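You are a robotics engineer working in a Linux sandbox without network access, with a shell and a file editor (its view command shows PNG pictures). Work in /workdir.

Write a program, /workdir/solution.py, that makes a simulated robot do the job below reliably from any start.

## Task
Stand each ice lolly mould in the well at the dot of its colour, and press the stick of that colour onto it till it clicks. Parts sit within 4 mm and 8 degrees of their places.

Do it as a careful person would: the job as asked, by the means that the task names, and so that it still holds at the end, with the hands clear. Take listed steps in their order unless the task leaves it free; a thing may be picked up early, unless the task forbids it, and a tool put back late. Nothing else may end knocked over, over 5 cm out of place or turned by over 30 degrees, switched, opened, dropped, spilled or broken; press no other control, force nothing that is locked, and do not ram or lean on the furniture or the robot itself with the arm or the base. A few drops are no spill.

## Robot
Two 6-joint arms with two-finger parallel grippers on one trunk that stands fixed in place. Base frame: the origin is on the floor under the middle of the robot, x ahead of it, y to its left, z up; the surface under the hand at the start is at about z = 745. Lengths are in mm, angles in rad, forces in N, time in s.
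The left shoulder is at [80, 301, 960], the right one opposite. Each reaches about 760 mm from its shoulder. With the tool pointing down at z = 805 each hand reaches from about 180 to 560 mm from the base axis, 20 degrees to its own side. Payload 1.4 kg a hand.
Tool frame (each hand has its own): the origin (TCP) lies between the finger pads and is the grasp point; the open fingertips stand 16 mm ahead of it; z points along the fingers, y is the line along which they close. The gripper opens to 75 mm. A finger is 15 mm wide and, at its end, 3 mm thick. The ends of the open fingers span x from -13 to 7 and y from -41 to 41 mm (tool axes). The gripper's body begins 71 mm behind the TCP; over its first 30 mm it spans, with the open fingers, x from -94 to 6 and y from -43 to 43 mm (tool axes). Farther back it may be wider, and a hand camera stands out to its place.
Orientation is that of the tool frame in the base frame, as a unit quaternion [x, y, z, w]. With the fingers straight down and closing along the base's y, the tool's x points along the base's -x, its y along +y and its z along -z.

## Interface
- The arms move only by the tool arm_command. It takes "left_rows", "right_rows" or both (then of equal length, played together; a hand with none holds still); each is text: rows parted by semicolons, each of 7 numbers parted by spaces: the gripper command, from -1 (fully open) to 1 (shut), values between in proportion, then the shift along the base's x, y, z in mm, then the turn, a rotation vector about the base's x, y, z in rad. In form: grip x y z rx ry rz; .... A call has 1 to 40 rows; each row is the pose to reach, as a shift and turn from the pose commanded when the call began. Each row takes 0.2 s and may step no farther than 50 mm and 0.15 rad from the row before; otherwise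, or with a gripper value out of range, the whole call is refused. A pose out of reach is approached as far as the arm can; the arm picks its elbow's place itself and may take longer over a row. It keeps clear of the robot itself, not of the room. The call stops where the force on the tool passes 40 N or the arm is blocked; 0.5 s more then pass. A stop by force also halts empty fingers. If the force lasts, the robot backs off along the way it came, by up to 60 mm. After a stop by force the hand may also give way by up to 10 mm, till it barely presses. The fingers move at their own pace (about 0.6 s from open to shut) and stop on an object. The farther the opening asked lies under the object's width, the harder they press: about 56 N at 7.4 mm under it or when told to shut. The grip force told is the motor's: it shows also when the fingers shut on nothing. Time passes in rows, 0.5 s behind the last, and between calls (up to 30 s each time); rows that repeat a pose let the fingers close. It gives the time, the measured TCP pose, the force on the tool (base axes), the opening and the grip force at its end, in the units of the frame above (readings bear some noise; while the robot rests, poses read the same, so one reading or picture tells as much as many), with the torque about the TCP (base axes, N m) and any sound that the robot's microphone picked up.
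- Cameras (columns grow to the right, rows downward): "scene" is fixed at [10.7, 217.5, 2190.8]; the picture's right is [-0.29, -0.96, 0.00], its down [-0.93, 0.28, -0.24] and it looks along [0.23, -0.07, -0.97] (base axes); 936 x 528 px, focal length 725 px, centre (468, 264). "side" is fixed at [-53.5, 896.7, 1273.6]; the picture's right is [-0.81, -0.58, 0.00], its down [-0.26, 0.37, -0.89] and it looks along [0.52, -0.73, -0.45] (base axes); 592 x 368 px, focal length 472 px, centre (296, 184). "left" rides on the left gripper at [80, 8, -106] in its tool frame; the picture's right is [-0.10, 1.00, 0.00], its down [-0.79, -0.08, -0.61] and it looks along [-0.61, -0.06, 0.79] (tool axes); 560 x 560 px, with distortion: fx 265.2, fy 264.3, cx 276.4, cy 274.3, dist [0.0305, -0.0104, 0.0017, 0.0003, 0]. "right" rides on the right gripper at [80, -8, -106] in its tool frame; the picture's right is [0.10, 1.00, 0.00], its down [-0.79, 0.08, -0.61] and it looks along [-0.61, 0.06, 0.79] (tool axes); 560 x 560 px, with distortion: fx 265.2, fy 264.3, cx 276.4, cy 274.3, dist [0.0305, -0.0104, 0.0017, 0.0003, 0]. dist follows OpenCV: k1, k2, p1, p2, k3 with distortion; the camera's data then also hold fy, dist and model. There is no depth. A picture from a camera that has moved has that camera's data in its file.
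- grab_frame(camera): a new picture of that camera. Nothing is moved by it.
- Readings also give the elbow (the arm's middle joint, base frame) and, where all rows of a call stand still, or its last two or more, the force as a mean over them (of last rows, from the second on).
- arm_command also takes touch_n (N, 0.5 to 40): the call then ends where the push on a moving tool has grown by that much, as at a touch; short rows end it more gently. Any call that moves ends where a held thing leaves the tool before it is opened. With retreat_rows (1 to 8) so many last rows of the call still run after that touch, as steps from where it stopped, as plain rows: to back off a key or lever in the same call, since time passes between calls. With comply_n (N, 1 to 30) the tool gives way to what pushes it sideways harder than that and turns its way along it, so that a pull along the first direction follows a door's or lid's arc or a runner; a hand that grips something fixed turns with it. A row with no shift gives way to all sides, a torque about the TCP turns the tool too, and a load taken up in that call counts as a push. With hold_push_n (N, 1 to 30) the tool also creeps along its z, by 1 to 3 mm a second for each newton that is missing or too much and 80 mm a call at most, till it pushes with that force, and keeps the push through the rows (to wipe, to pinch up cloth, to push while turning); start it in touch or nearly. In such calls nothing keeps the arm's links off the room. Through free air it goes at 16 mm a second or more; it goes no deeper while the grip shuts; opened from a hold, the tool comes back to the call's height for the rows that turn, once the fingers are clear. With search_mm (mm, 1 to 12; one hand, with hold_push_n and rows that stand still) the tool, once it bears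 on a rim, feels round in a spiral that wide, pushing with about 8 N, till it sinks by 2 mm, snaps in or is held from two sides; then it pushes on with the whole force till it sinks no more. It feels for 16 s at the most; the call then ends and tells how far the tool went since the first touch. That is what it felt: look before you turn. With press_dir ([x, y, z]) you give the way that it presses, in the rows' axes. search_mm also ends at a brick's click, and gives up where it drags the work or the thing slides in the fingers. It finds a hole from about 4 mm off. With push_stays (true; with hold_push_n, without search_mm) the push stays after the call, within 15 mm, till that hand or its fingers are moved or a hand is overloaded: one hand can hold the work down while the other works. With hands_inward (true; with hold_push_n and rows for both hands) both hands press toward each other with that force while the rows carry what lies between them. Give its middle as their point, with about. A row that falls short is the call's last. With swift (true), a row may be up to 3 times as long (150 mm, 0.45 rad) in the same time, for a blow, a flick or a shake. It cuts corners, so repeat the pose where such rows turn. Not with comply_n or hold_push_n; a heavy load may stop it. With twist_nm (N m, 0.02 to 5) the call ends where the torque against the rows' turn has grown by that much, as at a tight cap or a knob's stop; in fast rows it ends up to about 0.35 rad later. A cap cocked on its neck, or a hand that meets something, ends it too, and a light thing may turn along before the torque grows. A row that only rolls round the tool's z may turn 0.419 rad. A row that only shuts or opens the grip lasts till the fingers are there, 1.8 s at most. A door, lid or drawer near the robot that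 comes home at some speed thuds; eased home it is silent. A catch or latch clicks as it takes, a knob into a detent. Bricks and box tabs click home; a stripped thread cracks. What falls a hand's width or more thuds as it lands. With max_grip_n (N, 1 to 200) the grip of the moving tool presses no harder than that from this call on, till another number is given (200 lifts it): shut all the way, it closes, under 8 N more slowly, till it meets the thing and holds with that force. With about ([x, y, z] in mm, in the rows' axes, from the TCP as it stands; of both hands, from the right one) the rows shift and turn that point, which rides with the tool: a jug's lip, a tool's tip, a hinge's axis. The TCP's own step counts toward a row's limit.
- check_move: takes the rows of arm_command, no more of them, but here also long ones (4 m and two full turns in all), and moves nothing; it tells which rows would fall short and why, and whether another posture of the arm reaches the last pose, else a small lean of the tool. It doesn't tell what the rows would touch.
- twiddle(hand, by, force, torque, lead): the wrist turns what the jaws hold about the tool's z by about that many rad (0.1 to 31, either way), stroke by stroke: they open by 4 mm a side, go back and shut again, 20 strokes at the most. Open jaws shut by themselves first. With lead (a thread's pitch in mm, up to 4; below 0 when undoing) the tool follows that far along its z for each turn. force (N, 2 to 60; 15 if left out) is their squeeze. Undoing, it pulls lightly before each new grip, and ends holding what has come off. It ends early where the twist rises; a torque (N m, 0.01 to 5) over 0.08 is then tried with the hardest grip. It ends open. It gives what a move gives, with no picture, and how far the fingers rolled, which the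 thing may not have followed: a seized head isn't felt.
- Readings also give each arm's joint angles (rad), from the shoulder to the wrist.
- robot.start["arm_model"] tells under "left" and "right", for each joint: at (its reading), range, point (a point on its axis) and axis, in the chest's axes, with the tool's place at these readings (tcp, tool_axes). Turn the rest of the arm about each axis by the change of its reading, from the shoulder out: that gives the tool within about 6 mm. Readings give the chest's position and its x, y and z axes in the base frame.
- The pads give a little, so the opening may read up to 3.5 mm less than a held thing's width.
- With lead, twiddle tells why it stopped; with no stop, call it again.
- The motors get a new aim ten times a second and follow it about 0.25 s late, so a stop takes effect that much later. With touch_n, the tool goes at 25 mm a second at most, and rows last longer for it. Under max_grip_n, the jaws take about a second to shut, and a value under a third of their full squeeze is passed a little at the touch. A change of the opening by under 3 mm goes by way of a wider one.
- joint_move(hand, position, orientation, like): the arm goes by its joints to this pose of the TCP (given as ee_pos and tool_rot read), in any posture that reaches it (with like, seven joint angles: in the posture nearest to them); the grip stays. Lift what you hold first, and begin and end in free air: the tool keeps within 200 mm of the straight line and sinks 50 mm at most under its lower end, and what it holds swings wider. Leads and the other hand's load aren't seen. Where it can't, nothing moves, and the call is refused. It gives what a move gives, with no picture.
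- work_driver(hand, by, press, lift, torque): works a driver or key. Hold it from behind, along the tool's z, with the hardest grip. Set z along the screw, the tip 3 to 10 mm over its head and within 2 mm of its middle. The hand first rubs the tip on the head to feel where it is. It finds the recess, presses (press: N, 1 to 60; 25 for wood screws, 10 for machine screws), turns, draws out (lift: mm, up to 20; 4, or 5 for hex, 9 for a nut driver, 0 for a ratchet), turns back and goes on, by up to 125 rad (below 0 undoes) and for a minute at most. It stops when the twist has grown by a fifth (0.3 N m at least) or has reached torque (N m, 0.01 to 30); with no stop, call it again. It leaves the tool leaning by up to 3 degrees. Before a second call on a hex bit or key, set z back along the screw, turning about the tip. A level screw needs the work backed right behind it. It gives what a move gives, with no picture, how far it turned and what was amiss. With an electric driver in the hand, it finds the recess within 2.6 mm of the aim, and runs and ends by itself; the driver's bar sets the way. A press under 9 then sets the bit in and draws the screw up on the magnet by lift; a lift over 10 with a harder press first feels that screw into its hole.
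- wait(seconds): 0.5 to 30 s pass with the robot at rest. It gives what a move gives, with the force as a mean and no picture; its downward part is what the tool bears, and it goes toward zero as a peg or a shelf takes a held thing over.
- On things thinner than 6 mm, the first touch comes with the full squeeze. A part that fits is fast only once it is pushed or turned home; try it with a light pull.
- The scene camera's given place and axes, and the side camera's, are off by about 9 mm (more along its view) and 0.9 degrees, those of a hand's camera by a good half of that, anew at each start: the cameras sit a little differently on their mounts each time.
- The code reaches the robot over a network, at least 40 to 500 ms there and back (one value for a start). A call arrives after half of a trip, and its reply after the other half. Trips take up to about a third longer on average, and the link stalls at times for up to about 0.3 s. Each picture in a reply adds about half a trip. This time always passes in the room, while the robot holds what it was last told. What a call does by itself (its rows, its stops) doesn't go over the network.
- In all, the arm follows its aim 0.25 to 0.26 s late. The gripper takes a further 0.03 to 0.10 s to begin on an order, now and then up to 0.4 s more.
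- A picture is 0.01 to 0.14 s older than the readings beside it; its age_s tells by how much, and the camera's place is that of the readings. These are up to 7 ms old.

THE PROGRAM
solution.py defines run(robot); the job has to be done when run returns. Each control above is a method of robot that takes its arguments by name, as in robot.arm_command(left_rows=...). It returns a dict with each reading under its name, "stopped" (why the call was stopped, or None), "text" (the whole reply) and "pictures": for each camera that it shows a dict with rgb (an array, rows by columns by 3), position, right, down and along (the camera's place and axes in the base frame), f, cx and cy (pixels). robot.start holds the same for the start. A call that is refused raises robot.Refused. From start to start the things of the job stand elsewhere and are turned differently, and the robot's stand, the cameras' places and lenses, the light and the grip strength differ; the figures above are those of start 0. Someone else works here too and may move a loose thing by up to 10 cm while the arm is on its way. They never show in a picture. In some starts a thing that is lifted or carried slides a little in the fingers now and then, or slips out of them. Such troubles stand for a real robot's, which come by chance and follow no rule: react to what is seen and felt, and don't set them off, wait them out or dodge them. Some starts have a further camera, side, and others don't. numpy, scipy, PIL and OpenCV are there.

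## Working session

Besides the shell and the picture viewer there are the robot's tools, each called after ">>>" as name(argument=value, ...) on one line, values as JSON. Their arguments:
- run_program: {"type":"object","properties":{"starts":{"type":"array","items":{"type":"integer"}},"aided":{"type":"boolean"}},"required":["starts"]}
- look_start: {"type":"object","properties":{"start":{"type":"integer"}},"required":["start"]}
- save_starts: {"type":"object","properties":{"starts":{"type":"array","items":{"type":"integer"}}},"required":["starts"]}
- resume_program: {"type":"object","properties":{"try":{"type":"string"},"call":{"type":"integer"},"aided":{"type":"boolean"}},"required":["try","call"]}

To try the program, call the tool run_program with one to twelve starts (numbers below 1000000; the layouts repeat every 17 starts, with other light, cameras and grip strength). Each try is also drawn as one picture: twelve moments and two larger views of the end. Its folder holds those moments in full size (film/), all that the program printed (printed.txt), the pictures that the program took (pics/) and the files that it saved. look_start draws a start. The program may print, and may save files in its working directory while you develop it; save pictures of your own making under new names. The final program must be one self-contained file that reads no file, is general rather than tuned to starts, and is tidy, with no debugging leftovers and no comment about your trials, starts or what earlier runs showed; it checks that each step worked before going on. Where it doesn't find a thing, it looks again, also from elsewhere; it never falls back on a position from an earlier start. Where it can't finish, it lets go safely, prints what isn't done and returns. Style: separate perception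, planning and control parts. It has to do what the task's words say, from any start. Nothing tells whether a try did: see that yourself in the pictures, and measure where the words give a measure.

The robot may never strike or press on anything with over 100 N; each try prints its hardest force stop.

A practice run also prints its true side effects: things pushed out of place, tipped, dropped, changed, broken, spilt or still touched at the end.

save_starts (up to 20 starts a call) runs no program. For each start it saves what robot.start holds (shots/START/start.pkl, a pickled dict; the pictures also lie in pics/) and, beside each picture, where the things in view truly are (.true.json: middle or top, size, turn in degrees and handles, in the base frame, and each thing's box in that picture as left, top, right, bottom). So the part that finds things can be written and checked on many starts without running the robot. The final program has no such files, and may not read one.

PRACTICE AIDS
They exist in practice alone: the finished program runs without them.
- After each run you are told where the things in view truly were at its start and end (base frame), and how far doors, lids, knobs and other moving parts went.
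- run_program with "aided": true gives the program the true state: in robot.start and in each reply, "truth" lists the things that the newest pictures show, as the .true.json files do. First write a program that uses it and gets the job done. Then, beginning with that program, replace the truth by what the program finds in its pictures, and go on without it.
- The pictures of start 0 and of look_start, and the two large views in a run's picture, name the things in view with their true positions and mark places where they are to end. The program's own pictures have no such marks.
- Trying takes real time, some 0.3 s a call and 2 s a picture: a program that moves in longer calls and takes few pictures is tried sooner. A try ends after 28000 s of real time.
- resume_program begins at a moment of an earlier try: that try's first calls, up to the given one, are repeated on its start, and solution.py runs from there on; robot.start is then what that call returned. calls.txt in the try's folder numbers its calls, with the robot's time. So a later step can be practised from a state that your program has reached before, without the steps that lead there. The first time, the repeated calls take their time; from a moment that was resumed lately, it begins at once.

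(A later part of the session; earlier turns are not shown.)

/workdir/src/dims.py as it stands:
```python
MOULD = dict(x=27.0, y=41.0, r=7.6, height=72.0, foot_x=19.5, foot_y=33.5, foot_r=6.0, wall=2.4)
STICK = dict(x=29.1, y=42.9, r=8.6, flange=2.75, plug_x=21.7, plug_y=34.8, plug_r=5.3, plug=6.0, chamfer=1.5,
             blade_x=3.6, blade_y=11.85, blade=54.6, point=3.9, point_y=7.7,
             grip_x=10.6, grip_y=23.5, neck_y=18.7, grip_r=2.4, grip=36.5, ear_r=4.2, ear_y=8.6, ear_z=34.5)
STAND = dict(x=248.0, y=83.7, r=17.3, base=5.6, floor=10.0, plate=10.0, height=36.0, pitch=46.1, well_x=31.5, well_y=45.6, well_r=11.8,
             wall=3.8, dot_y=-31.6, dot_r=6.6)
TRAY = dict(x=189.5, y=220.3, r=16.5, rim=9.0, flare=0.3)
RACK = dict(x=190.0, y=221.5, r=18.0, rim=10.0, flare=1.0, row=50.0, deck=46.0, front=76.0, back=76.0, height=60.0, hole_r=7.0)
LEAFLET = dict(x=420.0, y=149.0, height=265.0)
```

```bash
cd /workdir; ls; ls src dev; wc -l src/*; cat build.py
```

```text
build.py
dev
dump.py
kin0.py
ov.py
pics
raw.py
runs
shots
solution.py
src
start0
v
dev:
__pycache__
ba.py
base0.py
bot1.py
calrec.pkl
dbg.py
kin.py
logged.py
m1.txt
m2.txt
mkstates.py
mont.py
rend.py
replay.py
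sol.py
state0.pkl
state1.pkl
state10.pkl
state11.pkl
state12.pkl
state13.pkl
state14.pkl
state15.pkl
state16.pkl
state2.pkl
state3.pkl
state4.pkl
state5.pkl
state6.pkl
state7.pkl
state8.pkl
state9.pkl
t1.py
t10.py
t11.py
t12.py
t13.py
t14.py
t15.py
t16.py
t2.py
t3.py
t4.py
t5.py
t6.py
t7.py
t8.py
t9.py
tracer.py
variant
viz.py
w_e1.py
w_e2.py
w_e3.py
w_e4.py
w_fric.py
w_survey.py

src:
a_geometry.py
b_shapes.py
c_vision.py
d_belief.py
dims.py
e_world.py
f_grasps.py
g_planner.py
h_control.py
i_skills.py
  165 src/a_geometry.py
  252 src/b_shapes.py
  384 src/c_vision.py
  127 src/d_belief.py
    9 src/dims.py
  301 src/e_world.py
   67 src/f_grasps.py
  298 src/g_planner.py
   96 src/h_control.py
  126 src/i_skills.py
 1825 total
import glob,sys
t='\n\n'.join(open(f).read() for f in sorted(glob.glob('/workdir/src/[a-z]_*.py'))).replace('#DIMS\n',open('/workdir/src/dims.py').read())
open('/workdir/dev/sol.py','w').write(t)
if len(sys.argv)>1:
    if sys.argv[1]!='final': t+='\n\n'+open('/workdir/dev/'+sys.argv[1]+'.py').read()
    open('/workdir/solution.py','w').write(t)
```

```bash
cd /workdir; cat src/a_geometry.py src/dims.py src/b_shapes.py 2>/dev/null
```

```text
"""Fills an ice lolly stand: each mould into its well, each stick pressed onto its mould.

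Parts of the program: geometry, shapes, perception, planning, control, the job.
Lengths are in mm, angles in rad, poses are 4x4 matrices in the base frame.
"""
import itertools
from collections import namedtuple
from functools import cached_property, lru_cache

import cv2
import numpy as np
from scipy.linalg import block_diag
from scipy.sparse.csgraph import shortest_path
from scipy.spatial import ConvexHull
from scipy.spatial.transform import Rotation

# ======================================================================================
# Geometry: poses and the kinematics of the arms
# ======================================================================================

HANDS = ("left", "right")
SIDE = {"left": 1.0, "right": -1.0}
OTHER = {"left": "right", "right": "left"}
UP = np.array([0.0, 0.0, 1.0])
POINT_DOWN = np.diag([-1.0, 1.0, -1.0])
JOINT_AXES = (2, 1, 1, 1, 0, 2)
JOINT_LOW = np.array([-2.58, -1.535, -1.27, -3.106, -1.535, -2.059])
JOINT_HIGH = np.array([2.58, 2.059, 1.483, -0.035, 1.535, 2.059])
UPPER_ARM, FOREARM = 264.0, float(np.hypot(245, 60))
rad = np.radians


def unit(v):
    return v / (np.linalg.norm(v, axis=-1, keepdims=True) + 1e-12)


def ramp(x, zero, one):
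    return np.clip((x - zero) / (one - zero), 0, 1)


def pose(R=np.eye(3), p=(0, 0, 0)):
    R, p = np.asarray(R), np.asarray(p, float)
    T = np.zeros(np.broadcast_shapes(R.shape[:-2], p.shape[:-1]) + (4, 4))
    T[..., :3, :3], T[..., :3, 3], T[..., 3, 3] = R, p, 1
    return T


def shift(x=0.0, y=0.0, z=0.0):
    return pose(p=(x, y, z))


def turn(axis, angle):
    """Pose that turns about coordinate axis 0, 1 or 2; the angle may be an array."""
    angle = np.asarray(angle, float)
    T = np.zeros(angle.shape + (4, 4))
    i, j = (axis + 1) % 3, (axis + 2) % 3
    T[..., axis, axis] = T[..., 3, 3] = 1
    T[..., i, i] = T[..., j, j] = np.cos(angle)
    T[..., j, i] = np.sin(angle)
    T[..., i, j] = -T[..., j, i]
    return T


def inv(T):
    R = np.swapaxes(T[..., :3, :3], -1, -2)
    return pose(R, -(R @ T[..., :3, 3:])[..., 0])


def carry(T, points):
    """Points (n, 3) moved by a pose, or by each of an array of poses."""
    return points @ np.swapaxes(T[..., :3, :3], -1, -2) + T[..., None, :3, 3]


def from_vector(v):
    """Pose from six numbers: a shift and a rotation vector."""
    return pose(cv2.Rodrigues(np.array(v[3:], float))[0], v[:3])


def to_vector(T):
    return np.concatenate([T[..., :3, 3], Rotation.from_matrix(T[..., :3, :3]).as_rotvec()], -1)


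def adjoint(T):
    """Matrix that rewrites a small motion given in the frame T in T's parent frame."""
    R, A = T[:3, :3], np.zeros((6, 6))
    A[:3, :3] = A[3:, 3:] = R
    A[:3, 3:] = np.cross(T[:3, 3], R, axisb=0, axisc=0)
    return A


def apart(A, B):
    """Distance and angle between two poses."""
    v = to_vector(inv(A) @ B)
    return np.linalg.norm(v[..., :3], axis=-1), np.linalg.norm(v[..., 3:], axis=-1)


def lines_through(start, poses, spacing):
    """Poses about that many mm apart on the straight lines from a start through some poses."""
    steps = []
    for A, B in zip([start, *poses], poses):
        v = to_vector(inv(A) @ B)
        shares = np.linspace(0, 1, int(max(np.linalg.norm(v[:3]), 100 * np.linalg.norm(v[3:])) / spacing) + 2)[1:, None]
        steps.append(A @ pose(Rotation.from_rotvec(shares * v[3:]).as_matrix(), shares * v[:3]))
    return np.concatenate(steps)


def tool_pose(p, yaw=0.0, tilt=0.0):
    """Tool at p that points down, leaning by tilt toward the direction yaw."""
    return pose(p=p) @ turn(2, yaw) @ turn(1, -np.asarray(tilt)) @ pose(POINT_DOWN)


def joints_from_reading(hand, q):
    s = SIDE[hand]
    return np.array([-s * q[0], q[1], q[3] - np.pi / 2, q[4] - np.pi / 2, s * (q[5] - np.pi / 2), s * q[6]])


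def joints_to_reading(hand, a):
    s = SIDE[hand]
    return [-s * a[0], a[1], 0.0, a[2] + np.pi / 2, a[3] + np.pi / 2, s * a[4] + np.pi / 2, s * a[5]]


def link_frames(hand, a):
    """Frames of the six links and of the tool."""
    offsets = ((60, 300 * SIDE[hand], 960), (20, 0, 0), (0, 0, UPPER_ARM), (245, 0, 60), (0, 0, -74), (0, 0, -35.3))
    T, frames = np.eye(4), []
    for j, offset in enumerate(offsets):
        step = turn(JOINT_AXES[j], a[..., j])
        step[..., :3, 3] = offset
        T = T @ step
        frames.append(T)
    return frames + [T @ pose(POINT_DOWN, (-44, 0, -131))]


def forward(hand, a):
    return link_frames(hand, np.asarray(a, float))[-1]


def inverse(hand, T):
    """Joint angles for tool poses, and the room left to the arm's limits (below 0: out of reach)."""
    R = T[..., :3, :3]
    wrist = T[..., :3, 3] + R @ np.array([-44, 0, -166.3]) - np.array([60, 300 * SIDE[hand], 960])
    yaw = np.arctan2(wrist[..., 1], wrist[..., 0])
    M = turn(2, -yaw)[..., :3, :3] @ R @ POINT_DOWN
    swing = -np.arcsin(np.clip(M[..., 1, 2], -1, 1))
    pitch = np.arctan2(M[..., 0, 2], M[..., 2, 2])
    roll = np.arctan2(M[..., 1, 0], M[..., 1, 1])
    x = np.hypot(wrist[..., 0], wrist[..., 1]) - 20 + 74 * np.sin(pitch)
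    z = wrist[..., 2] + 74 * np.cos(pitch)
    span = np.hypot(x, z)
    bend = np.arccos(np.clip((span ** 2 - UPPER_ARM ** 2 - FOREARM ** 2) / (2 * UPPER_ARM * FOREARM), -1, 1))
    shoulder = np.arctan2(x, z) - np.arctan2(FOREARM * np.sin(bend), UPPER_ARM + FOREARM * np.cos(bend))
    elbow = bend - np.arctan2(245, 60)
    a = np.stack([yaw, shoulder, elbow, pitch - shoulder - elbow, swing, roll], -1)
    return a, np.minimum(joint_room(a), (UPPER_ARM + FOREARM - span) / 100)


def joint_room(a):
    return np.minimum(a - JOINT_LOW, JOINT_HIGH - a).min(-1)


def tool_jacobian(hand, a):
    """Small motion of the tool, in its own frame, for a turn of each joint."""
    frames = link_frames(hand, a)
    back = inv(frames[-1])
    return np.stack([adjoint(back @ F)[:, 3 + k] for F, k in zip(frames, JOINT_AXES)], 1)
MOULD = dict(x=27.0, y=41.0, r=7.6, height=72.0, foot_x=19.5, foot_y=33.5, foot_r=6.0, wall=2.4)
STICK = dict(x=29.1, y=42.9, r=8.6, flange=2.75, plug_x=21.7, plug_y=34.8, plug_r=5.3, plug=6.0, chamfer=1.5,
             blade_x=3.6, blade_y=11.85, blade=54.6, point=3.9, point_y=7.7,
             grip_x=10.6, grip_y=23.5, neck_y=18.7, grip_r=2.4, grip=36.5, ear_r=4.2, ear_y=8.6, ear_z=34.5)
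STAND = dict(x=248.0, y=83.7, r=17.3, base=5.6, floor=10.0, plate=10.0, height=36.0, pitch=46.1, well_x=31.5, well_y=45.6, well_r=11.8,
             wall=3.8, dot_y=-31.6, dot_r=6.6)
TRAY = dict(x=189.5, y=220.3, r=16.5, rim=9.0, flare=0.3)
RACK = dict(x=190.0, y=221.5, r=18.0, rim=10.0, flare=1.0, row=50.0, deck=46.0, front=76.0, back=76.0, height=60.0, hole_r=7.0)
LEAFLET = dict(x=420.0, y=149.0, height=265.0)
# ======================================================================================
# Shapes: the things of the job and the gripper, each a set of convex blocks
# ======================================================================================

COLOURS = ("red", "orange", "yellow", "green", "blue")
TABLE_Z = 745.0
#DIMS


def rounded(width, depth, radius, z, x=0.0, y=0.0, steps=4):
    """Outline of a rounded rectangle at height z, counter-clockwise."""
    arcs = []
    for k, (sx, sy) in enumerate(((1, 1), (-1, 1), (-1, -1), (1, -1))):
        a = (k + np.linspace(0, 1, steps)) * np.pi / 2
        arcs.append(np.c_[x + sx * (width / 2 - radius) + radius * np.cos(a),
                          y + sy * (depth / 2 - radius) + radius * np.sin(a), np.full(steps, z)])
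    return np.vstack(arcs)


def circle(radius, x, y, z):
    a = np.arange(16) * np.pi / 8
    return np.c_[x + radius * np.cos(a), y + radius * np.sin(a), np.full(16, z)]


def box(xs, ys, zs):
    return np.array(list(itertools.product(xs, ys, zs)), float)


def points_along(a, b, spacing):
    n = max(1, round(np.linalg.norm(b - a) / spacing))
    return a + (b - a) * ((np.arange(n) + 0.5) / n)[:, None]


class Block:
    """Convex hull of some corners, with its face planes and its edges."""

    def __init__(self, *corners):
        corners = np.vstack(corners)
        hull = ConvexHull(corners)
        self.corners, self.triangles = corners[hull.vertices], corners[hull.simplices]
        self.centre = (corners.min(0) + corners.max(0)) / 2
        self.radius = np.linalg.norm(corners - self.centre, axis=1).max()
        _, first, face = np.unique(hull.equations.round(4) + 0.0, axis=0, return_index=True, return_inverse=True)
        self.planes = hull.equations[first]
        self.edges = []
        for i, (simplex, neighbours) in enumerate(zip(hull.simplices, hull.neighbors)):
            for k, j in enumerate(neighbours):
                if j > i and face[i] != face[j]:
                    a, b = corners[np.delete(simplex, k)]
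                    self.edges.append((a, b, hull.equations[i, :3], hull.equations[j, :3]))


class Shape:
    """Blocks, with points on the edges that a picture can show.

    A block's outline counts where nothing of the same shape lies behind it. A loop is a line
    on a face that looks up: (corners, feature, +1 if the feature is inside else -1).
    """

    def __init__(self, blocks, feature, spacing, loops=(), outlined=None):
        self.blocks, self.feature, self.spacing = blocks, feature, spacing
        self.corners = np.vstack([b.corners for b in blocks])
        self.low, self.high = self.corners.min(0), self.corners.max(0)
        self.centre = (self.low + self.high) / 2
        self.radius = np.linalg.norm(self.corners - self.centre, axis=1).max()
        rows, features = [], []
        for block in blocks if outlined is None else outlined:
            index = blocks.index(block) if block in blocks else len(blocks)
            for a, b, n1, n2 in block.edges:
                for p in points_along(a, b, spacing):
                    rows.append([*p, *unit(b - a), *n1, *n2, *unit(n1 + n2), index])
                    features.append(feature)
        for corners, loop_feature, sense in loops:
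            for a, b in zip(corners, np.roll(corners, -1, 0)):
                along = unit(b - a)
                for p in points_along(a, b, spacing):
                    rows.append([*p, *along, *UP, *UP, *(sense * np.cross(along, UP)), -1])
                    features.append(loop_feature)
        rows = np.array(rows).reshape(-1, 16)
        self.points, self.tangents, self.face1, self.face2, self.outward = np.split(rows[:, :15], 5, 1)
        self.owner, self.features = rows[:, 15].astype(int), np.array(features)

    def exact_distance(self, points):
        points = points.astype(np.float32)
        return np.min([(b.planes[:, :3].astype(np.float32) @ points.T + b.planes[:, 3:].astype(np.float32)).max(0) for b in self.blocks], 0)

    @cached_property
    def field(self):
        """A grid of distances to the surface, with its first corner and its cell size."""
        cell = max(1.0, float(np.prod(self.high - self.low + 30) / 1e6) ** (1 / 3))
        axes = [np.arange(a - 15, b + 15 + cell, cell) for a, b in zip(self.low, self.high)]
        layers = np.stack(np.meshgrid(*axes, indexing="ij", copy=False), -1, dtype=np.float32)
        grid = np.array([self.exact_distance(layer.reshape(-1, 3)) for layer in layers]).reshape(layers.shape[:3])
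        return grid, layers[0, 0, 0].copy(), cell

    def distance(self, points):
        grid, corner, cell = self.field
        index, beyond = 0, 0
        for axis, size in enumerate(grid.shape):
            place = (points[..., axis] - corner[axis]) / cell
            inside = np.clip(place, 0, size - 1)
            index, beyond = index * size + (inside + 0.5).astype(np.int32), beyond + (place - inside) ** 2
        near = grid.ravel()[index]
        return np.where(beyond > 0, np.sqrt(near ** 2 + cell ** 2 * beyond), near)

    @cached_property
    def cloud(self):
        """Points all over the surface, about as far apart as the edge points are."""
        points = []
        for block in self.blocks:
            for a, b, c in block.triangles:
                n = int(max(np.linalg.norm(u - v) for u, v in ((a, b), (b, c), (c, a))) / self.spacing * 2) + 1
                i, j = np.triu_indices(n + 1)
                points.append(a + np.outer(i / n, b - a) + np.outer(1 - j / n, c - a))
        points = np.vstack([self.corners, *points])
        points = points[self.exact_distance(points) > -0.2]
        return points[np.sort(np.unique(np.rint(points / max(self.spacing, 3.0)), axis=0, return_index=True)[1])].astype(np.float32)


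def make_mould(d):
    blocks = [Block(rounded(d["foot_x"], d["foot_y"], d["foot_r"], 0), rounded(d["x"], d["y"], d["r"], d["height"]))]
    mouth = rounded(d["x"] - 2 * d["wall"], d["y"] - 2 * d["wall"], d["r"] - d["wall"], d["height"])
    return Shape(blocks, "own", 2.0, [(mouth, "light", -1)])


def make_stick(d):
    """The origin is the middle of the flange's underside; z runs toward the handle."""
    ball = np.array([v for v in itertools.product((-1, 0, 1), repeat=3) if 0 < np.abs(v).sum() < 3], float)
    blocks = [
        Block(rounded(d["x"], d["y"], d["r"], 0), rounded(d["x"], d["y"], d["r"], d["flange"])),
        Block(rounded(d["plug_x"], d["plug_y"], d["plug_r"], 0),
              rounded(d["plug_x"], d["plug_y"], d["plug_r"], d["chamfer"] - d["plug"]),
              rounded(d["plug_x"] - 2 * d["chamfer"], d["plug_y"] - 2 * d["chamfer"], d["plug_r"] - d["chamfer"], -d["plug"])),
        Block(rounded(d["blade_x"], d["blade_y"], 1.2, -d["plug"], steps=3),
              rounded(d["blade_x"], d["blade_y"], 1.2, d["point"] - d["blade"], steps=3),
              rounded(d["blade_x"] - 1, d["point_y"], 0.7, -d["blade"], steps=3)),
        Block(rounded(d["grip_x"], d["neck_y"], d["grip_r"], d["flange"], steps=3),
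              rounded(d["grip_x"], d["grip_y"], d["grip_r"], d["grip"] - 2, steps=3),
              rounded(d["grip_x"] - 3, d["grip_y"] - 3, d["grip_r"] - 1.5, d["grip"], steps=3))]
    blocks += [Block(unit(ball) * d["ear_r"] + (0, s * d["ear_y"], d["ear_z"])) for s in (-1, 1)]
    return Shape(blocks, "own", 2.0)


def make_stand(d):
    blocks = [Block(rounded(d["x"], d["y"], d["r"], d["base"]), rounded(d["x"], d["y"], d["r"], d["plate"]))]
    loops = []
    for k in range(5):
        x = (k - 2) * d["pitch"]
        top = rounded(d["well_x"], d["well_y"], d["well_r"], d["height"], x)
        blocks.append(Block(rounded(d["well_x"], d["well_y"], d["well_r"], d["plate"], x), top))
        mouth = rounded(d["well_x"] - 2 * d["wall"], d["well_y"] - 2 * d["wall"], d["well_r"] - d["wall"], d["height"], x)
        loops += [(top, "light", 1), (mouth, "light", -1), (circle(d["dot_r"], x, d["dot_y"], d["plate"] + 0.3), "pale", -1)]
    return Shape(blocks, "pale", 4.0, loops, outlined=blocks[:1])


def tray_blocks(d):
    """The hull of a tray, and the blocks of its floor and rim."""
    def outline(inset, z, steps=4):
        return rounded(d["x"] - 2 * inset, d["y"] - 2 * inset, d["r"] - inset, z, steps=steps)

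    blocks = [Block(outline(5, 0), outline(5, 4))]
    rim = outline(3, 0, 3)
    for a, b in zip(rim, np.roll(rim, -1, 0)):
        across = 1.5 * np.cross(unit(b - a), UP)
        blocks.append(Block([p + s * across + z * UP for p in (a, b) for s in (-1, 1) for z in (3, d["rim"])]))
    return Block(outline(0, d["rim"]), outline(d["flare"], 1)), blocks


def make_tray(d):
    hull, blocks = tray_blocks(d)
    return Shape(blocks, "teal", 6.0, outlined=[hull])


def make_rack(d):
    """A tray with two bridges, whose holes hold sticks upright."""
    hull, blocks = tray_blocks(d)
    loops = []
    for y, half, holes in ((-d["row"], d["front"], (-50, 0, 50)), (d["row"], d["back"], (-25, 25))):
        ys = (y - d["deck"] / 2, y + d["deck"] / 2)
        blocks.append(Block(box((-half, half), ys, (d["height"] - 3, d["height"]))))
        blocks += [Block(box((s * half, s * (half - 3)), ys, (4, d["height"] - 3))) for s in (-1, 1)]
        loops.append((box((-half, half), ys, [d["height"]])[[0, 2, 3, 1]], "light", 1))
        loops += [(circle(d["hole_r"], x, y, d["height"]), "light", -1) for x in holes]
    return Shape(blocks, "pale", 5.0, loops, outlined=[hull])


def make_leaflet(d):
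    """A board that leans back on a prop; the origin is under its lower edge."""
    half = d["x"] / 2
    board = np.array([(-half, 0, 2), (half, 0, 2), (half, d["y"], d["height"]), (-half, d["y"], d["height"])])
    return Shape([Block(board, box((-half, half), (0, d["y"]), [0]))], "pale", 10.0, [(board, "pale", 1)], outlined=[])


MOULD_SHAPE, STICK_SHAPE, STAND_SHAPE = make_mould(MOULD), make_stick(STICK), make_stand(STAND)
TRAY_SHAPE, RACK_SHAPE, LEAFLET_SHAPE = make_tray(TRAY), make_rack(RACK), make_leaflet(LEAFLET)

# Sections through a finger: height along the tool's z, least x, greatest x, thickness.
FINGER = ((16, -5.8, 4.2, 3.3), (10, -11.5, 5.4, 3.5), (0, -20, 5.3, 5.4), (-12, -27.6, 5.4, 7.4), (-24, -35, 6.5, 11.2),
          (-34, -44.3, 6.5, 15.5), (-52, -94, 7, 23), (-64, -94, 7, 25))
OPEN = 75.0
MOUNTS = {"left": from_vector([79.5, 7.7, -105.3, -0.4968, -0.5475, 1.6022]),
          "right": from_vector([79.6, -7.85, -106.0, -0.5334, -0.4838, 1.4150])}


def finger_blocks(sign, gap=0.0):
    sections = [box((back, front), sign * (gap / 2 + np.array([0.6, thick])), [z]) for z, back, front, thick in FINGER]
    return [Block(a, b) for a, b in zip(sections, sections[1:])]


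def rod(a, b, radius):
    axis = unit(np.subtract(b, a))
    u = unit(np.cross(axis, (0.3, 0.9, 0.1)))
    ring = circle(radius, 0, 0, 0)[::2, :2] @ np.array([u, np.cross(axis, u)])
    return Block(ring + a, ring + b)


def solid(spacing, *blocks):
    return Shape(list(blocks), "dark", spacing, outlined=[])


def make_open_fingers():
    fingers = [finger_blocks(sign, OPEN) for sign in (-1, 1)]
    return Shape(fingers[0] + fingers[1], "dark", 2.0, outlined=fingers[0][:5] + fingers[1][:5])


OPEN_FINGERS = make_open_fingers()
TIP_SHAPES = {sign: solid(3.0, *finger_blocks(sign)[:3]) for sign in (-1, 1)}
ROOT_SHAPES = {sign: solid(9.0, *finger_blocks(sign)[3:]) for sign in (-1, 1)}
PALM_SHAPE = solid(14.0, Block(box((-94, 8), (-50, 50), (-84, -58))), rod((-44, 0, -84), (-44, 0, -195), 32))
CAMERA_SHAPES = {h: solid(10.0, Block(carry(MOUNTS[h], box((-14, 14), (-14, 14), (-28, 2)))), rod((-20, 0, -125), (85, 8 * SIDE[h], -118), 9))
                 for h in HANDS}
LINK_SHAPES = {h: {1: solid(30.0, rod((0, 0, -45), (0, 0, UPPER_ARM + 45), 56)),
                   2: solid(25.0, rod((-35, 0, 45), (280, 0, 60), 52)),
                   3: solid(20.0, Block(box((-42, 42), (-42, 42), (-40, 35))), rod((-45, 0, -74), (85, 0, -74), 36))}
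               for h in HANDS}
SHELF_SHAPE = solid(40.0, Block(box((0, 160), (-450, 450), (700, 870))))
UNSEEN_SHAPE = solid(40.0, Block(box((170, 860), (-750, 750), (700, 860))), Block(box((620, 860), (-750, 750), (700, 1020))))
WALL_X = 860.0


def gripper_bodies(hand, T, gap, margin=0.0):
    """The gripper's bodies (shape, pose, margin); the margin is least at the fingertips."""
    bodies = [(PALM_SHAPE, T, margin + 4), (CAMERA_SHAPES[hand], T, margin + 4)]
    for sign in (-1, 1):
        finger = T @ pose(p=np.multiply.outer(gap, (0, sign / 2, 0)))
        bodies += [(TIP_SHAPES[sign], finger, margin), (ROOT_SHAPES[sign], finger, margin + 2)]
    return bodies


def link_bodies(hand, joints, margin=0.0):
    frames = link_frames(hand, joints)
    return [(shape, frames[k], margin + 8) for k, shape in LINK_SHAPES[hand].items()]
```

```bash
cd /workdir; cat src/c_vision.py
```

```text
# ======================================================================================
# Perception: pictures, and fitting shapes to them
# ======================================================================================

HUE_RANGES = {"red": (-22, -12, 12, 17), "orange": (13, 18, 31, 37), "yellow": (35, 40, 60, 70),
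              "green": (62, 75, 135, 150), "teal": (150, 160, 185, 193), "blue": (188, 196, 230, 245)}
SHADED_AS = {"orange": "red", "yellow": "orange"}


class View:
    """A picture, freed of distortion, with maps that tell how much each pixel shows a feature."""

    def __init__(self, camera, picture):
        self.camera, self.rgb = camera, picture["rgb"]
        self.focal = np.array([picture["f"], picture.get("fy", picture["f"])])
        self.middle = np.array([picture["cx"], picture["cy"]]) - 0.5
        if "dist" in picture:
            K = np.array([[self.focal[0], 0, self.middle[0]], [0, self.focal[1], self.middle[1]], [0, 0, 1]])
            maps = cv2.initUndistortRectifyMap(K, np.array(picture["dist"], float), None, K, self.rgb.shape[1::-1], cv2.CV_32FC1)
            self.rgb = cv2.remap(self.rgb, *maps, cv2.INTER_CUBIC, borderMode=cv2.BORDER_REPLICATE)
        axes = np.stack([picture["right"], picture["down"], picture["along"]], 1)
        self.pose = pose(Rotation.from_matrix(axes).as_matrix(), picture["position"])
        self.size = np.array(self.rgb.shape[1::-1])
        self.robot = []
        self.maps = {}

    def project(self, points):
        """Pixels and depths of base frame points."""
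        X = (points - self.pose[:3, 3]) @ self.pose[:3, :3]
        return X[..., :2] / np.maximum(X[..., 2:], 1) * self.focal + self.middle, X[..., 2]

    def shows(self, points, border=3):
        pixels, depth = self.project(points)
        return (depth > 20) & (pixels >= border).all(-1) & (pixels <= self.size - 1 - border).all(-1)

    def rays(self, pixels):
        flat = (np.asarray(pixels, float) - self.middle) / self.focal
        return np.concatenate([flat, np.ones_like(flat[..., :1])], -1) @ self.pose[:3, :3].T

    def at_height(self, pixels, z):
        rays = self.rays(pixels)
        return self.pose[:3, 3] + rays * (z - self.pose[2, 3]) / np.minimum(rays[..., 2:], -1e-3)

    def scale(self, point):
        """Pixels for each mm at that point."""
        return self.focal[0] / max(self.project(point)[1], 30)

    @cached_property
    def masked(self):
        return footprint(self, self.robot) > 0

    @cached_property
    def smooth(self):
        return cv2.GaussianBlur(self.rgb.astype(np.float32), (0, 0), 0.6)

    @cached_property
    def hsv(self):
        hue, saturation, value = cv2.split(cv2.cvtColor(self.smooth, cv2.COLOR_RGB2HSV))
        return (hue + 60) % 360 - 60, saturation, value

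    @cached_property
    def wood(self):
        """The table's hue, and for each pixel the saturation that the table has at its brightness."""
        hue, saturation, value = (c[::3, ::3].ravel() for c in self.hsv)
        wooden = (hue > 24) & (hue < 42) & (saturation > 0.25) & (saturation < 0.8) & (value > 60)
        level, tint = 1.0, 32.0
        usual = lambda v: np.interp(v, (0, 60, 110, 160, 210, 255), (0.9, 0.82, 0.7, 0.55, 0.43, 0.32))
        if wooden.mean() > 0.04:
            tint = float(np.median(hue[wooden]))
            level = float(np.clip(np.median(saturation[wooden] / usual(value[wooden])), 0.75, 1.3))
        table = np.minimum(level * usual(np.arange(256)), 0.88).astype(np.float32)
        return tint, table[self.hsv[2].astype(np.uint8)]

    def feature(self, name):
        if name not in self.maps:
            self.maps[name] = self.compute(name).astype(np.float32)
        return self.maps[name]

    def compute(self, name):
        hue, saturation, value = self.hsv
        if name == "light":
            return 2.0 * np.log(self.smooth @ np.float32([0.3, 0.5, 0.2]) + 30)
        if name == "dark":
            return ramp(value, 150, 40) * ramp(saturation * value, 55, 25)
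        if name.startswith("maybe "):
            colour = name[6:]
            shaded = self.feature(SHADED_AS.get(colour, colour)) * ramp(value, 170, 120)
            return np.maximum.reduce([self.feature(colour), shaded, ramp(value, 50, 25)])
        tint, wood = self.wood
        if name == "pale":
            return ramp(saturation / wood, 0.95, 0.4) * ramp(value, 35, 70)
        a, b, c, d = HUE_RANGES[name]
        if name in ("orange", "yellow"):
            off = hue - tint + 32
            beyond = (saturation - wood) / (1 - wood)
            lean = np.clip((32 - off) / 16 if name == "orange" else (off - 36) / 14, -0.3, 0.5)
            return ramp(off, a, b) * ramp(off, d, c) * ramp(beyond + lean, 0.25, 0.7) * ramp(value, 25, 50)
        strong = ramp(saturation, 0.35, 0.55) if name == "red" else ramp(saturation, 0.2, 0.4)
        return ramp(hue, a, b) * ramp(hue, d, c) * strong * ramp(saturation * value, 10, 24)


def sample(image, pixels):
    pixels = pixels.astype(np.float32)
    return cv2.remap(image, pixels[..., 0], pixels[..., 1], cv2.INTER_LINEAR, borderMode=cv2.BORDER_REPLICATE)


def crossings(shape, eye, points, grow=0.0):
    """Where the ray from the eye (0) through each point (1) enters each block; inf if it misses."""
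    entry = np.full((len(points), len(shape.blocks)), np.inf)
    rays = points - eye
    ways = unit(rays)
    for k, block in enumerate(shape.blocks):
        to_block = block.centre - eye
        near = np.flatnonzero(to_block @ to_block - (ways @ to_block) ** 2 < (block.radius + 2 * abs(grow)) ** 2)
        if len(near):
            speed = rays[near] @ block.planes[:, :3].T
            t = (grow - block.planes[:, :3] @ eye - block.planes[:, 3]) / np.where(np.abs(speed) < 1e-9, 1e-9, speed)
            first, last = np.where(speed < 0, t, -np.inf).max(1), np.where(speed < 0, np.inf, t).min(1)
            entry[near, k] = np.where((first < last) & (last > 0), first, np.inf)
    return entry


def hidden(view, points, bodies):
    return blocked(view.pose[:3, 3], points, [*bodies, *view.robot])


def blocked(eye, points, bodies):
    """Which points lie behind one of the bodies (shape, pose, margin)."""
    covered = np.zeros(len(points), bool)
    ways = unit(points - eye)
    for shape, T, margin in bodies:
        to_body = T[:3, :3] @ shape.centre + T[:3, 3] - eye
        near = ~covered & (to_body @ to_body - (ways @ to_body) ** 2 < (shape.radius + 2 * margin) ** 2)
        if near.any():
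            back = inv(T)
            local_eye, local = carry(back, eye[None])[0], carry(back, points[near])
            reach = 1 - (3 * margin + 1) / np.linalg.norm(local - local_eye, axis=1)
            covered[near] = crossings(shape, local_eye, local, margin).min(1) < reach
    return covered


class Edges:
    """The edge points of a shape that a view should show, and the edges found near them."""

    CHOICES = 3

    def __init__(self, view, shape, T, colour, bodies):
        self.view = view
        eye = carry(inv(T), view.pose[None, :3, 3])[0]
        sight = unit(eye - shape.points)
        facing1, facing2 = (sight * shape.face1).sum(1), (sight * shape.face2).sum(1)
        keep = np.where(shape.owner < 0, facing1 > 0.15, facing1 * facing2 < 0)
        keep &= view.shows(carry(T, shape.points)) & (np.abs((sight * shape.tangents).sum(1)) < 0.97)
        index = np.flatnonzero(keep)
        owner = shape.owner[index]
        outside = shape.points[index] + np.where(owner < 0, 0, 0.4)[:, None] * shape.outward[index]
        entry = crossings(shape, eye, outside, -0.05)
        entry[owner[:, None] == np.arange(len(shape.blocks))] = np.inf
        index = index[entry.min(1) > np.where(owner < 0, 0.998, 1e9)]
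        index = index[~hidden(view, carry(T, shape.points[index]), bodies)]
        self.index, self.points = index, shape.points[index]
        self.features = np.where(shape.features[index] == "own", colour or "", shape.features[index])
        pixels = view.project(carry(T, self.points))[0]
        along = view.project(carry(T, self.points + 0.1 * shape.tangents[index]))[0] - pixels
        out = view.project(carry(T, self.points + 0.1 * shape.outward[index]))[0] - pixels
        normals = unit(along[:, ::-1] * (1, -1))
        self.normals = normals * np.where((normals * out).sum(1) < 0, -1, 1)[:, None]
        self.pixels = pixels

    def search(self, reach):
        """Finds for each point the strongest drops of its feature along the outward normal."""
        n = len(self.points)
        steps = np.arange(-reach - 1.5, reach + 1.6, 0.5)
        lines = self.pixels[:, None] + steps[:, None] * self.normals[:, None]
        profile = np.zeros((n, len(steps)), np.float32)
        for name in np.unique(self.features):
            rows = self.features == name
            profile[rows] = sample(self.view.feature(name), lines[rows])
        drop = profile[:, :-4] - profile[:, 4:]
        peak = np.where((drop[:, 1:-1] >= drop[:, :-2]) & (drop[:, 1:-1] > drop[:, 2:]), drop[:, 1:-1], 0)
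        best = np.argsort(-peak, 1)[:, :self.CHOICES]
        rows = np.arange(n)[:, None]
        before, at, after = (drop[rows, best + k] for k in range(3))
        self.offsets = steps[best + 3] + 0.25 * (before - after) / np.minimum(before - 2 * at + after, -1e-6)
        self.strength = ramp(peak[rows, best], 0.08, 0.35)
        self.offsets[self.strength == 0] = 0

    def sharpen(self):
        """Moves each edge found to where the colour itself is halfway between its two sides."""
        steps = np.arange(-3, 3.1, 0.5)
        lines = self.pixels[:, None, None] + (self.offsets[..., None] + steps)[..., None] * self.normals[:, None, None]
        colour = sample(self.view.smooth, lines.reshape(len(lines), -1, 2)).reshape(len(lines), -1, len(steps), 3)
        contrast = colour[:, :, 2] - colour[:, :, -3]
        slope = ((colour[:, :, :-2] - colour[:, :, 2:]) * unit(contrast)[:, :, None]).sum(-1)
        weight = np.maximum(slope - 0.4 * slope.max(-1, keepdims=True), 0) * np.exp(-(steps[1:-1] / 2.5) ** 2)
        self.offsets = self.offsets + (weight * steps[1:-1]).sum(-1) / (weight.sum(-1) + 1e-6)

    def equations(self, T, tolerance):
        """Slopes by a small motion of the shape, misses in pixels, and weights."""
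        view = self.view
        relative = inv(view.pose) @ T
        X = carry(relative, self.points)
        flat = X[:, :2] / X[:, 2:]
        moved = ((flat * view.focal + view.middle - self.pixels) * self.normals).sum(1)
        misses = self.offsets - moved[:, None]
        weights = self.strength / (1 + (misses / tolerance) ** 2) ** 2
        rows, choice = np.arange(len(X)), weights.argmax(1)
        pull = self.normals * view.focal / X[:, 2:]
        slope = np.c_[pull, -(pull * flat).sum(1)] @ relative[:3, :3]
        return np.c_[slope, np.cross(self.points, slope)], misses[rows, choice], weights[rows, choice]


class Fit:
    """A shape's pose drawn onto the edges in some views, starting from T and held by a prior.

    Blur and glare make a thing look a little thicker or thinner, so each kind of edge may swell.
    """

    SWELL = 0.35

    def __init__(self, views, shape, T, covariance, colour=None, bodies=(), reaches=(10, 5, 3), prior=None):
        self.pose, self.support, self.count = T, 0.0, 0
        self.information, self.pull = np.zeros((6, 6)), np.zeros(6)
        prior, stiffness = T if prior is None else prior, np.linalg.inv(covariance)
        for reach in reaches:
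            self.edges = [e for e in (Edges(v, shape, self.pose, colour, bodies) for v in views) if len(e.points) > 3]
            if not self.edges:
                return
            for edges in self.edges:
                edges.search(reach)
                if reach <= 3:
                    edges.sharpen()
            shading = np.concatenate([e.features == "light" for e in self.edges])
            for tolerance in (reach, 0.7 * reach, 0.5 * reach, 0.4 * reach):
                J, miss, weight = (np.concatenate(x) for x in zip(*(e.equations(self.pose, tolerance) for e in self.edges)))
                weight = weight / (max(1.0, 0.25 * reach) ** 2 * (0.5 + weight.sum() / 150))
                J = np.c_[J, shading, ~shading]
                H, g = J.T @ (J * weight[:, None]), J.T @ (miss * weight)
                swell = H[:6, 6:] / (np.diag(H)[6:] + self.SWELL ** -2)
                self.information, self.pull = H[:6, :6] - swell @ H[6:, :6], g[:6] - swell @ g[6:]
                step = np.linalg.solve(self.information + stiffness, self.pull + stiffness @ to_vector(inv(self.pose) @ prior))
                self.pose = self.pose @ from_vector(step)
                self.pull = self.pull - self.information @ step
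        weights = np.concatenate([e.equations(self.pose, 2.5)[2] for e in self.edges])
        self.support, self.count = float(weights.mean()), len(weights)
        self.covariance = np.linalg.inv(self.information + stiffness)


def spread(mm, degrees):
    """Covariance of a pose from its deviations; each may be one number or three."""
    return np.diag(np.concatenate([np.broadcast_to(mm, 3), rad(np.broadcast_to(degrees, 3))]) ** 2.0)


def paint(canvas, outlines):
    """Fills the convex hull of each set of pixels."""
    for pixels in outlines:
        hull = cv2.convexHull(np.clip(pixels * 16, -1e6, 1e6).astype(np.int32))
        cv2.fillConvexPoly(canvas, hull, 1, cv2.LINE_8, 4)
    return canvas


def footprint(view, bodies):
    """Mask of the pixels that the bodies cover."""
    canvas = np.zeros(view.size[::-1], np.uint8)
    for shape, T, _ in bodies:
        seen = (view.project(carry(T, block.corners)) for block in shape.blocks)
        paint(canvas, [pixels for pixels, depth in seen if depth.min() > 10])
    return canvas


class Overlap:
    """How well a shape at a pose covers the pixels of its colour; areas are in square mm."""

    def __init__(self, view, shape, T, colour, bodies, twins):
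        centre = carry(T, shape.centre[None])[0]
        middle, depth = view.project(centre)
        self.hit = self.miss = self.stray = 0.0
        if depth < 40:
            return
        cell = max(1.0, 1.5 * view.scale(centre))
        corners = view.project(carry(T, shape.corners))[0]
        low = np.maximum(corners.min(0) - 14 * cell, 0)
        high = np.minimum(corners.max(0) + 14 * cell, view.size - 1)
        if (high - low < 2 * cell).any():
            return
        grid = np.stack(np.meshgrid(*(np.arange(a, b, cell) for a, b in zip(low, high))), -1)
        coloured = sample(view.feature(colour), grid)
        canvas = np.zeros(coloured.shape, np.uint8)
        paint(canvas, [(view.project(carry(T, b.corners))[0] - low) / cell for b in shape.blocks])
        eye = view.pose[:3, 3]
        rays = view.rays(grid[canvas > 0])
        local = carry(inv(T), np.vstack([eye, eye + rays]))
        entry = crossings(shape, local[0], local[1:]).min(1)
        on = np.isfinite(entry)
        visible = ~hidden(view, eye + rays[on] * entry[on, None], bodies)
        inside, maybe = (image[canvas > 0][on] for image in (coloured, sample(view.feature("maybe " + colour), grid)))
        near = cv2.dilate(canvas, np.ones((3, 3), np.uint8)) > 0
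        for twin, twin_pose, _ in twins:
            other = paint(np.zeros_like(canvas), [(view.project(carry(twin_pose, b.corners))[0] - low) / cell for b in twin.blocks])
            near |= cv2.dilate(other, np.ones((5, 5), np.uint8)) > 0
        area = (cell / view.scale(centre)) ** 2
        self.hit = area * float((inside * np.where(visible, 1, 0.6)).sum())
        self.miss = area * float(ramp(maybe[visible], 0.6, 0).sum())
        self.stray = area * float(ramp(coloured[~near], 0.4, 1).sum())

    @property
    def filled(self):
        return self.hit / (self.hit + self.miss + 1)

    @property
    def share(self):
        return self.hit / (self.hit + self.miss + self.stray + 1)


def patches(view, colour, excluded):
    """Middles of the patches of a colour, largest first, as pixels."""
    mask = ((view.feature(colour) > 0.5) & (excluded == 0)).astype(np.uint8)
    _, _, stats, middles = cv2.connectedComponentsWithStats(cv2.morphologyEx(mask, cv2.MORPH_CLOSE, np.ones((3, 3), np.uint8)))
    found = []
    for area, middle in zip(stats[1:, cv2.CC_STAT_AREA], middles[1:]):
        point = view.at_height(middle, TABLE_Z + 25)
        if 130 < point[0] < 900 and abs(point[1]) < 900 and area / view.scale(point) ** 2 > 35:
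            found.append((area / view.scale(point) ** 2, middle))
    return [middle for _, middle in sorted(found, key=lambda f: -f[0])]


def match_outlines(view, shape, rests, pixel, weights, count):
    """The best poses for a shape near a pixel, out of resting poses that may slide sideways."""
    heights = carry(rests, shape.centre[None])[:, 0, 2]
    anchors = np.array([view.at_height(pixel, z) for z in heights])
    poses = rests.copy()
    poses[:, :2, 3] += anchors[:, :2] - carry(rests, shape.centre[None])[:, 0, :2]
    cell = max(1.0, 2.0 * view.scale(anchors[0]))
    blocks = [(view.project(carry(poses, b.corners))[0] - pixel) / cell for b in shape.blocks if b.radius > 7]
    half = int(min(max(np.abs(b).max() for b in blocks) + 1, 60))
    slide = int(42 * view.scale(anchors[0]) / cell)
    steps = np.arange(-half - slide, half + slide + 1) * cell
    grid = (np.stack(np.meshgrid(steps, steps), -1) + pixel).astype(np.float32)
    field = cv2.remap(weights, grid[..., 0], grid[..., 1], cv2.INTER_LINEAR, borderValue=-0.2)
    scores = []
    for k in range(len(poses)):
        template = paint(np.zeros((2 * half + 1,) * 2, np.float32), [b[k] + half for b in blocks])
        _, score, _, place = cv2.minMaxLoc(cv2.matchTemplate(field, template, cv2.TM_CCORR))
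        poses[k, :3, 3] += view.at_height(pixel + (np.array(place) - slide) * cell, heights[k]) - anchors[k]
        scores.append(score)
    chosen = []
    for k in np.argsort(scores)[::-1]:
        if all(abs(poses[k, :3, 2] @ T[:3, 2]) < 0.93 or poses[k, :3, 2] @ T[:3, 2] < 0 or abs(poses[k, :3, 0] @ T[:3, 0]) < 0.85 for T in chosen):
            chosen.append(poses[k])
            if len(chosen) == count:
                break
    return chosen


def resting_poses(shape, attitudes):
    """Poses at the origin for each (tilt, roll, height of the lowest point) and every 15 degrees of yaw."""
    poses = []
    for tilt, roll, lowest in attitudes:
        T = turn(1, rad(tilt)) @ turn(2, rad(roll))
        T[2, 3] = TABLE_Z + lowest - carry(T, shape.corners)[:, 2].min()
        poses.append(turn(2, rad(np.arange(0, 360 if tilt % 180 else 180, 15))) @ T)
    return np.concatenate(poses)


def rate_poses(view, feature, inside, outside, poses):
    """For each pose, how much better the inside points show a feature than the outside points."""
    image = cv2.blur(np.where(view.masked, np.float32(0.4), view.feature(feature)), (3, 3))
    scores = []
    for some in np.array_split(poses, len(poses) // 4000 + 1):
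        pixels = view.project(carry(some, np.vstack([inside, outside])))[0].astype(np.float32)
        values = cv2.remap(image, pixels[..., 0], pixels[..., 1], cv2.INTER_LINEAR, borderValue=0.4)
        scores.append(values[:, :len(inside)].mean(1) - values[:, len(inside):].sum(1) / max(1, len(outside)))
    return np.concatenate(scores)


def best_apart(poses, scores, count, mm, angle):
    """The best-scoring poses that differ from each other."""
    chosen = []
    for k in np.argsort(-scores)[:400]:
        if all(d > mm or a > angle for d, a in (apart(T, poses[k]) for T in chosen)):
            chosen.append(poses[k])
            if len(chosen) == count:
                break
    return chosen
```

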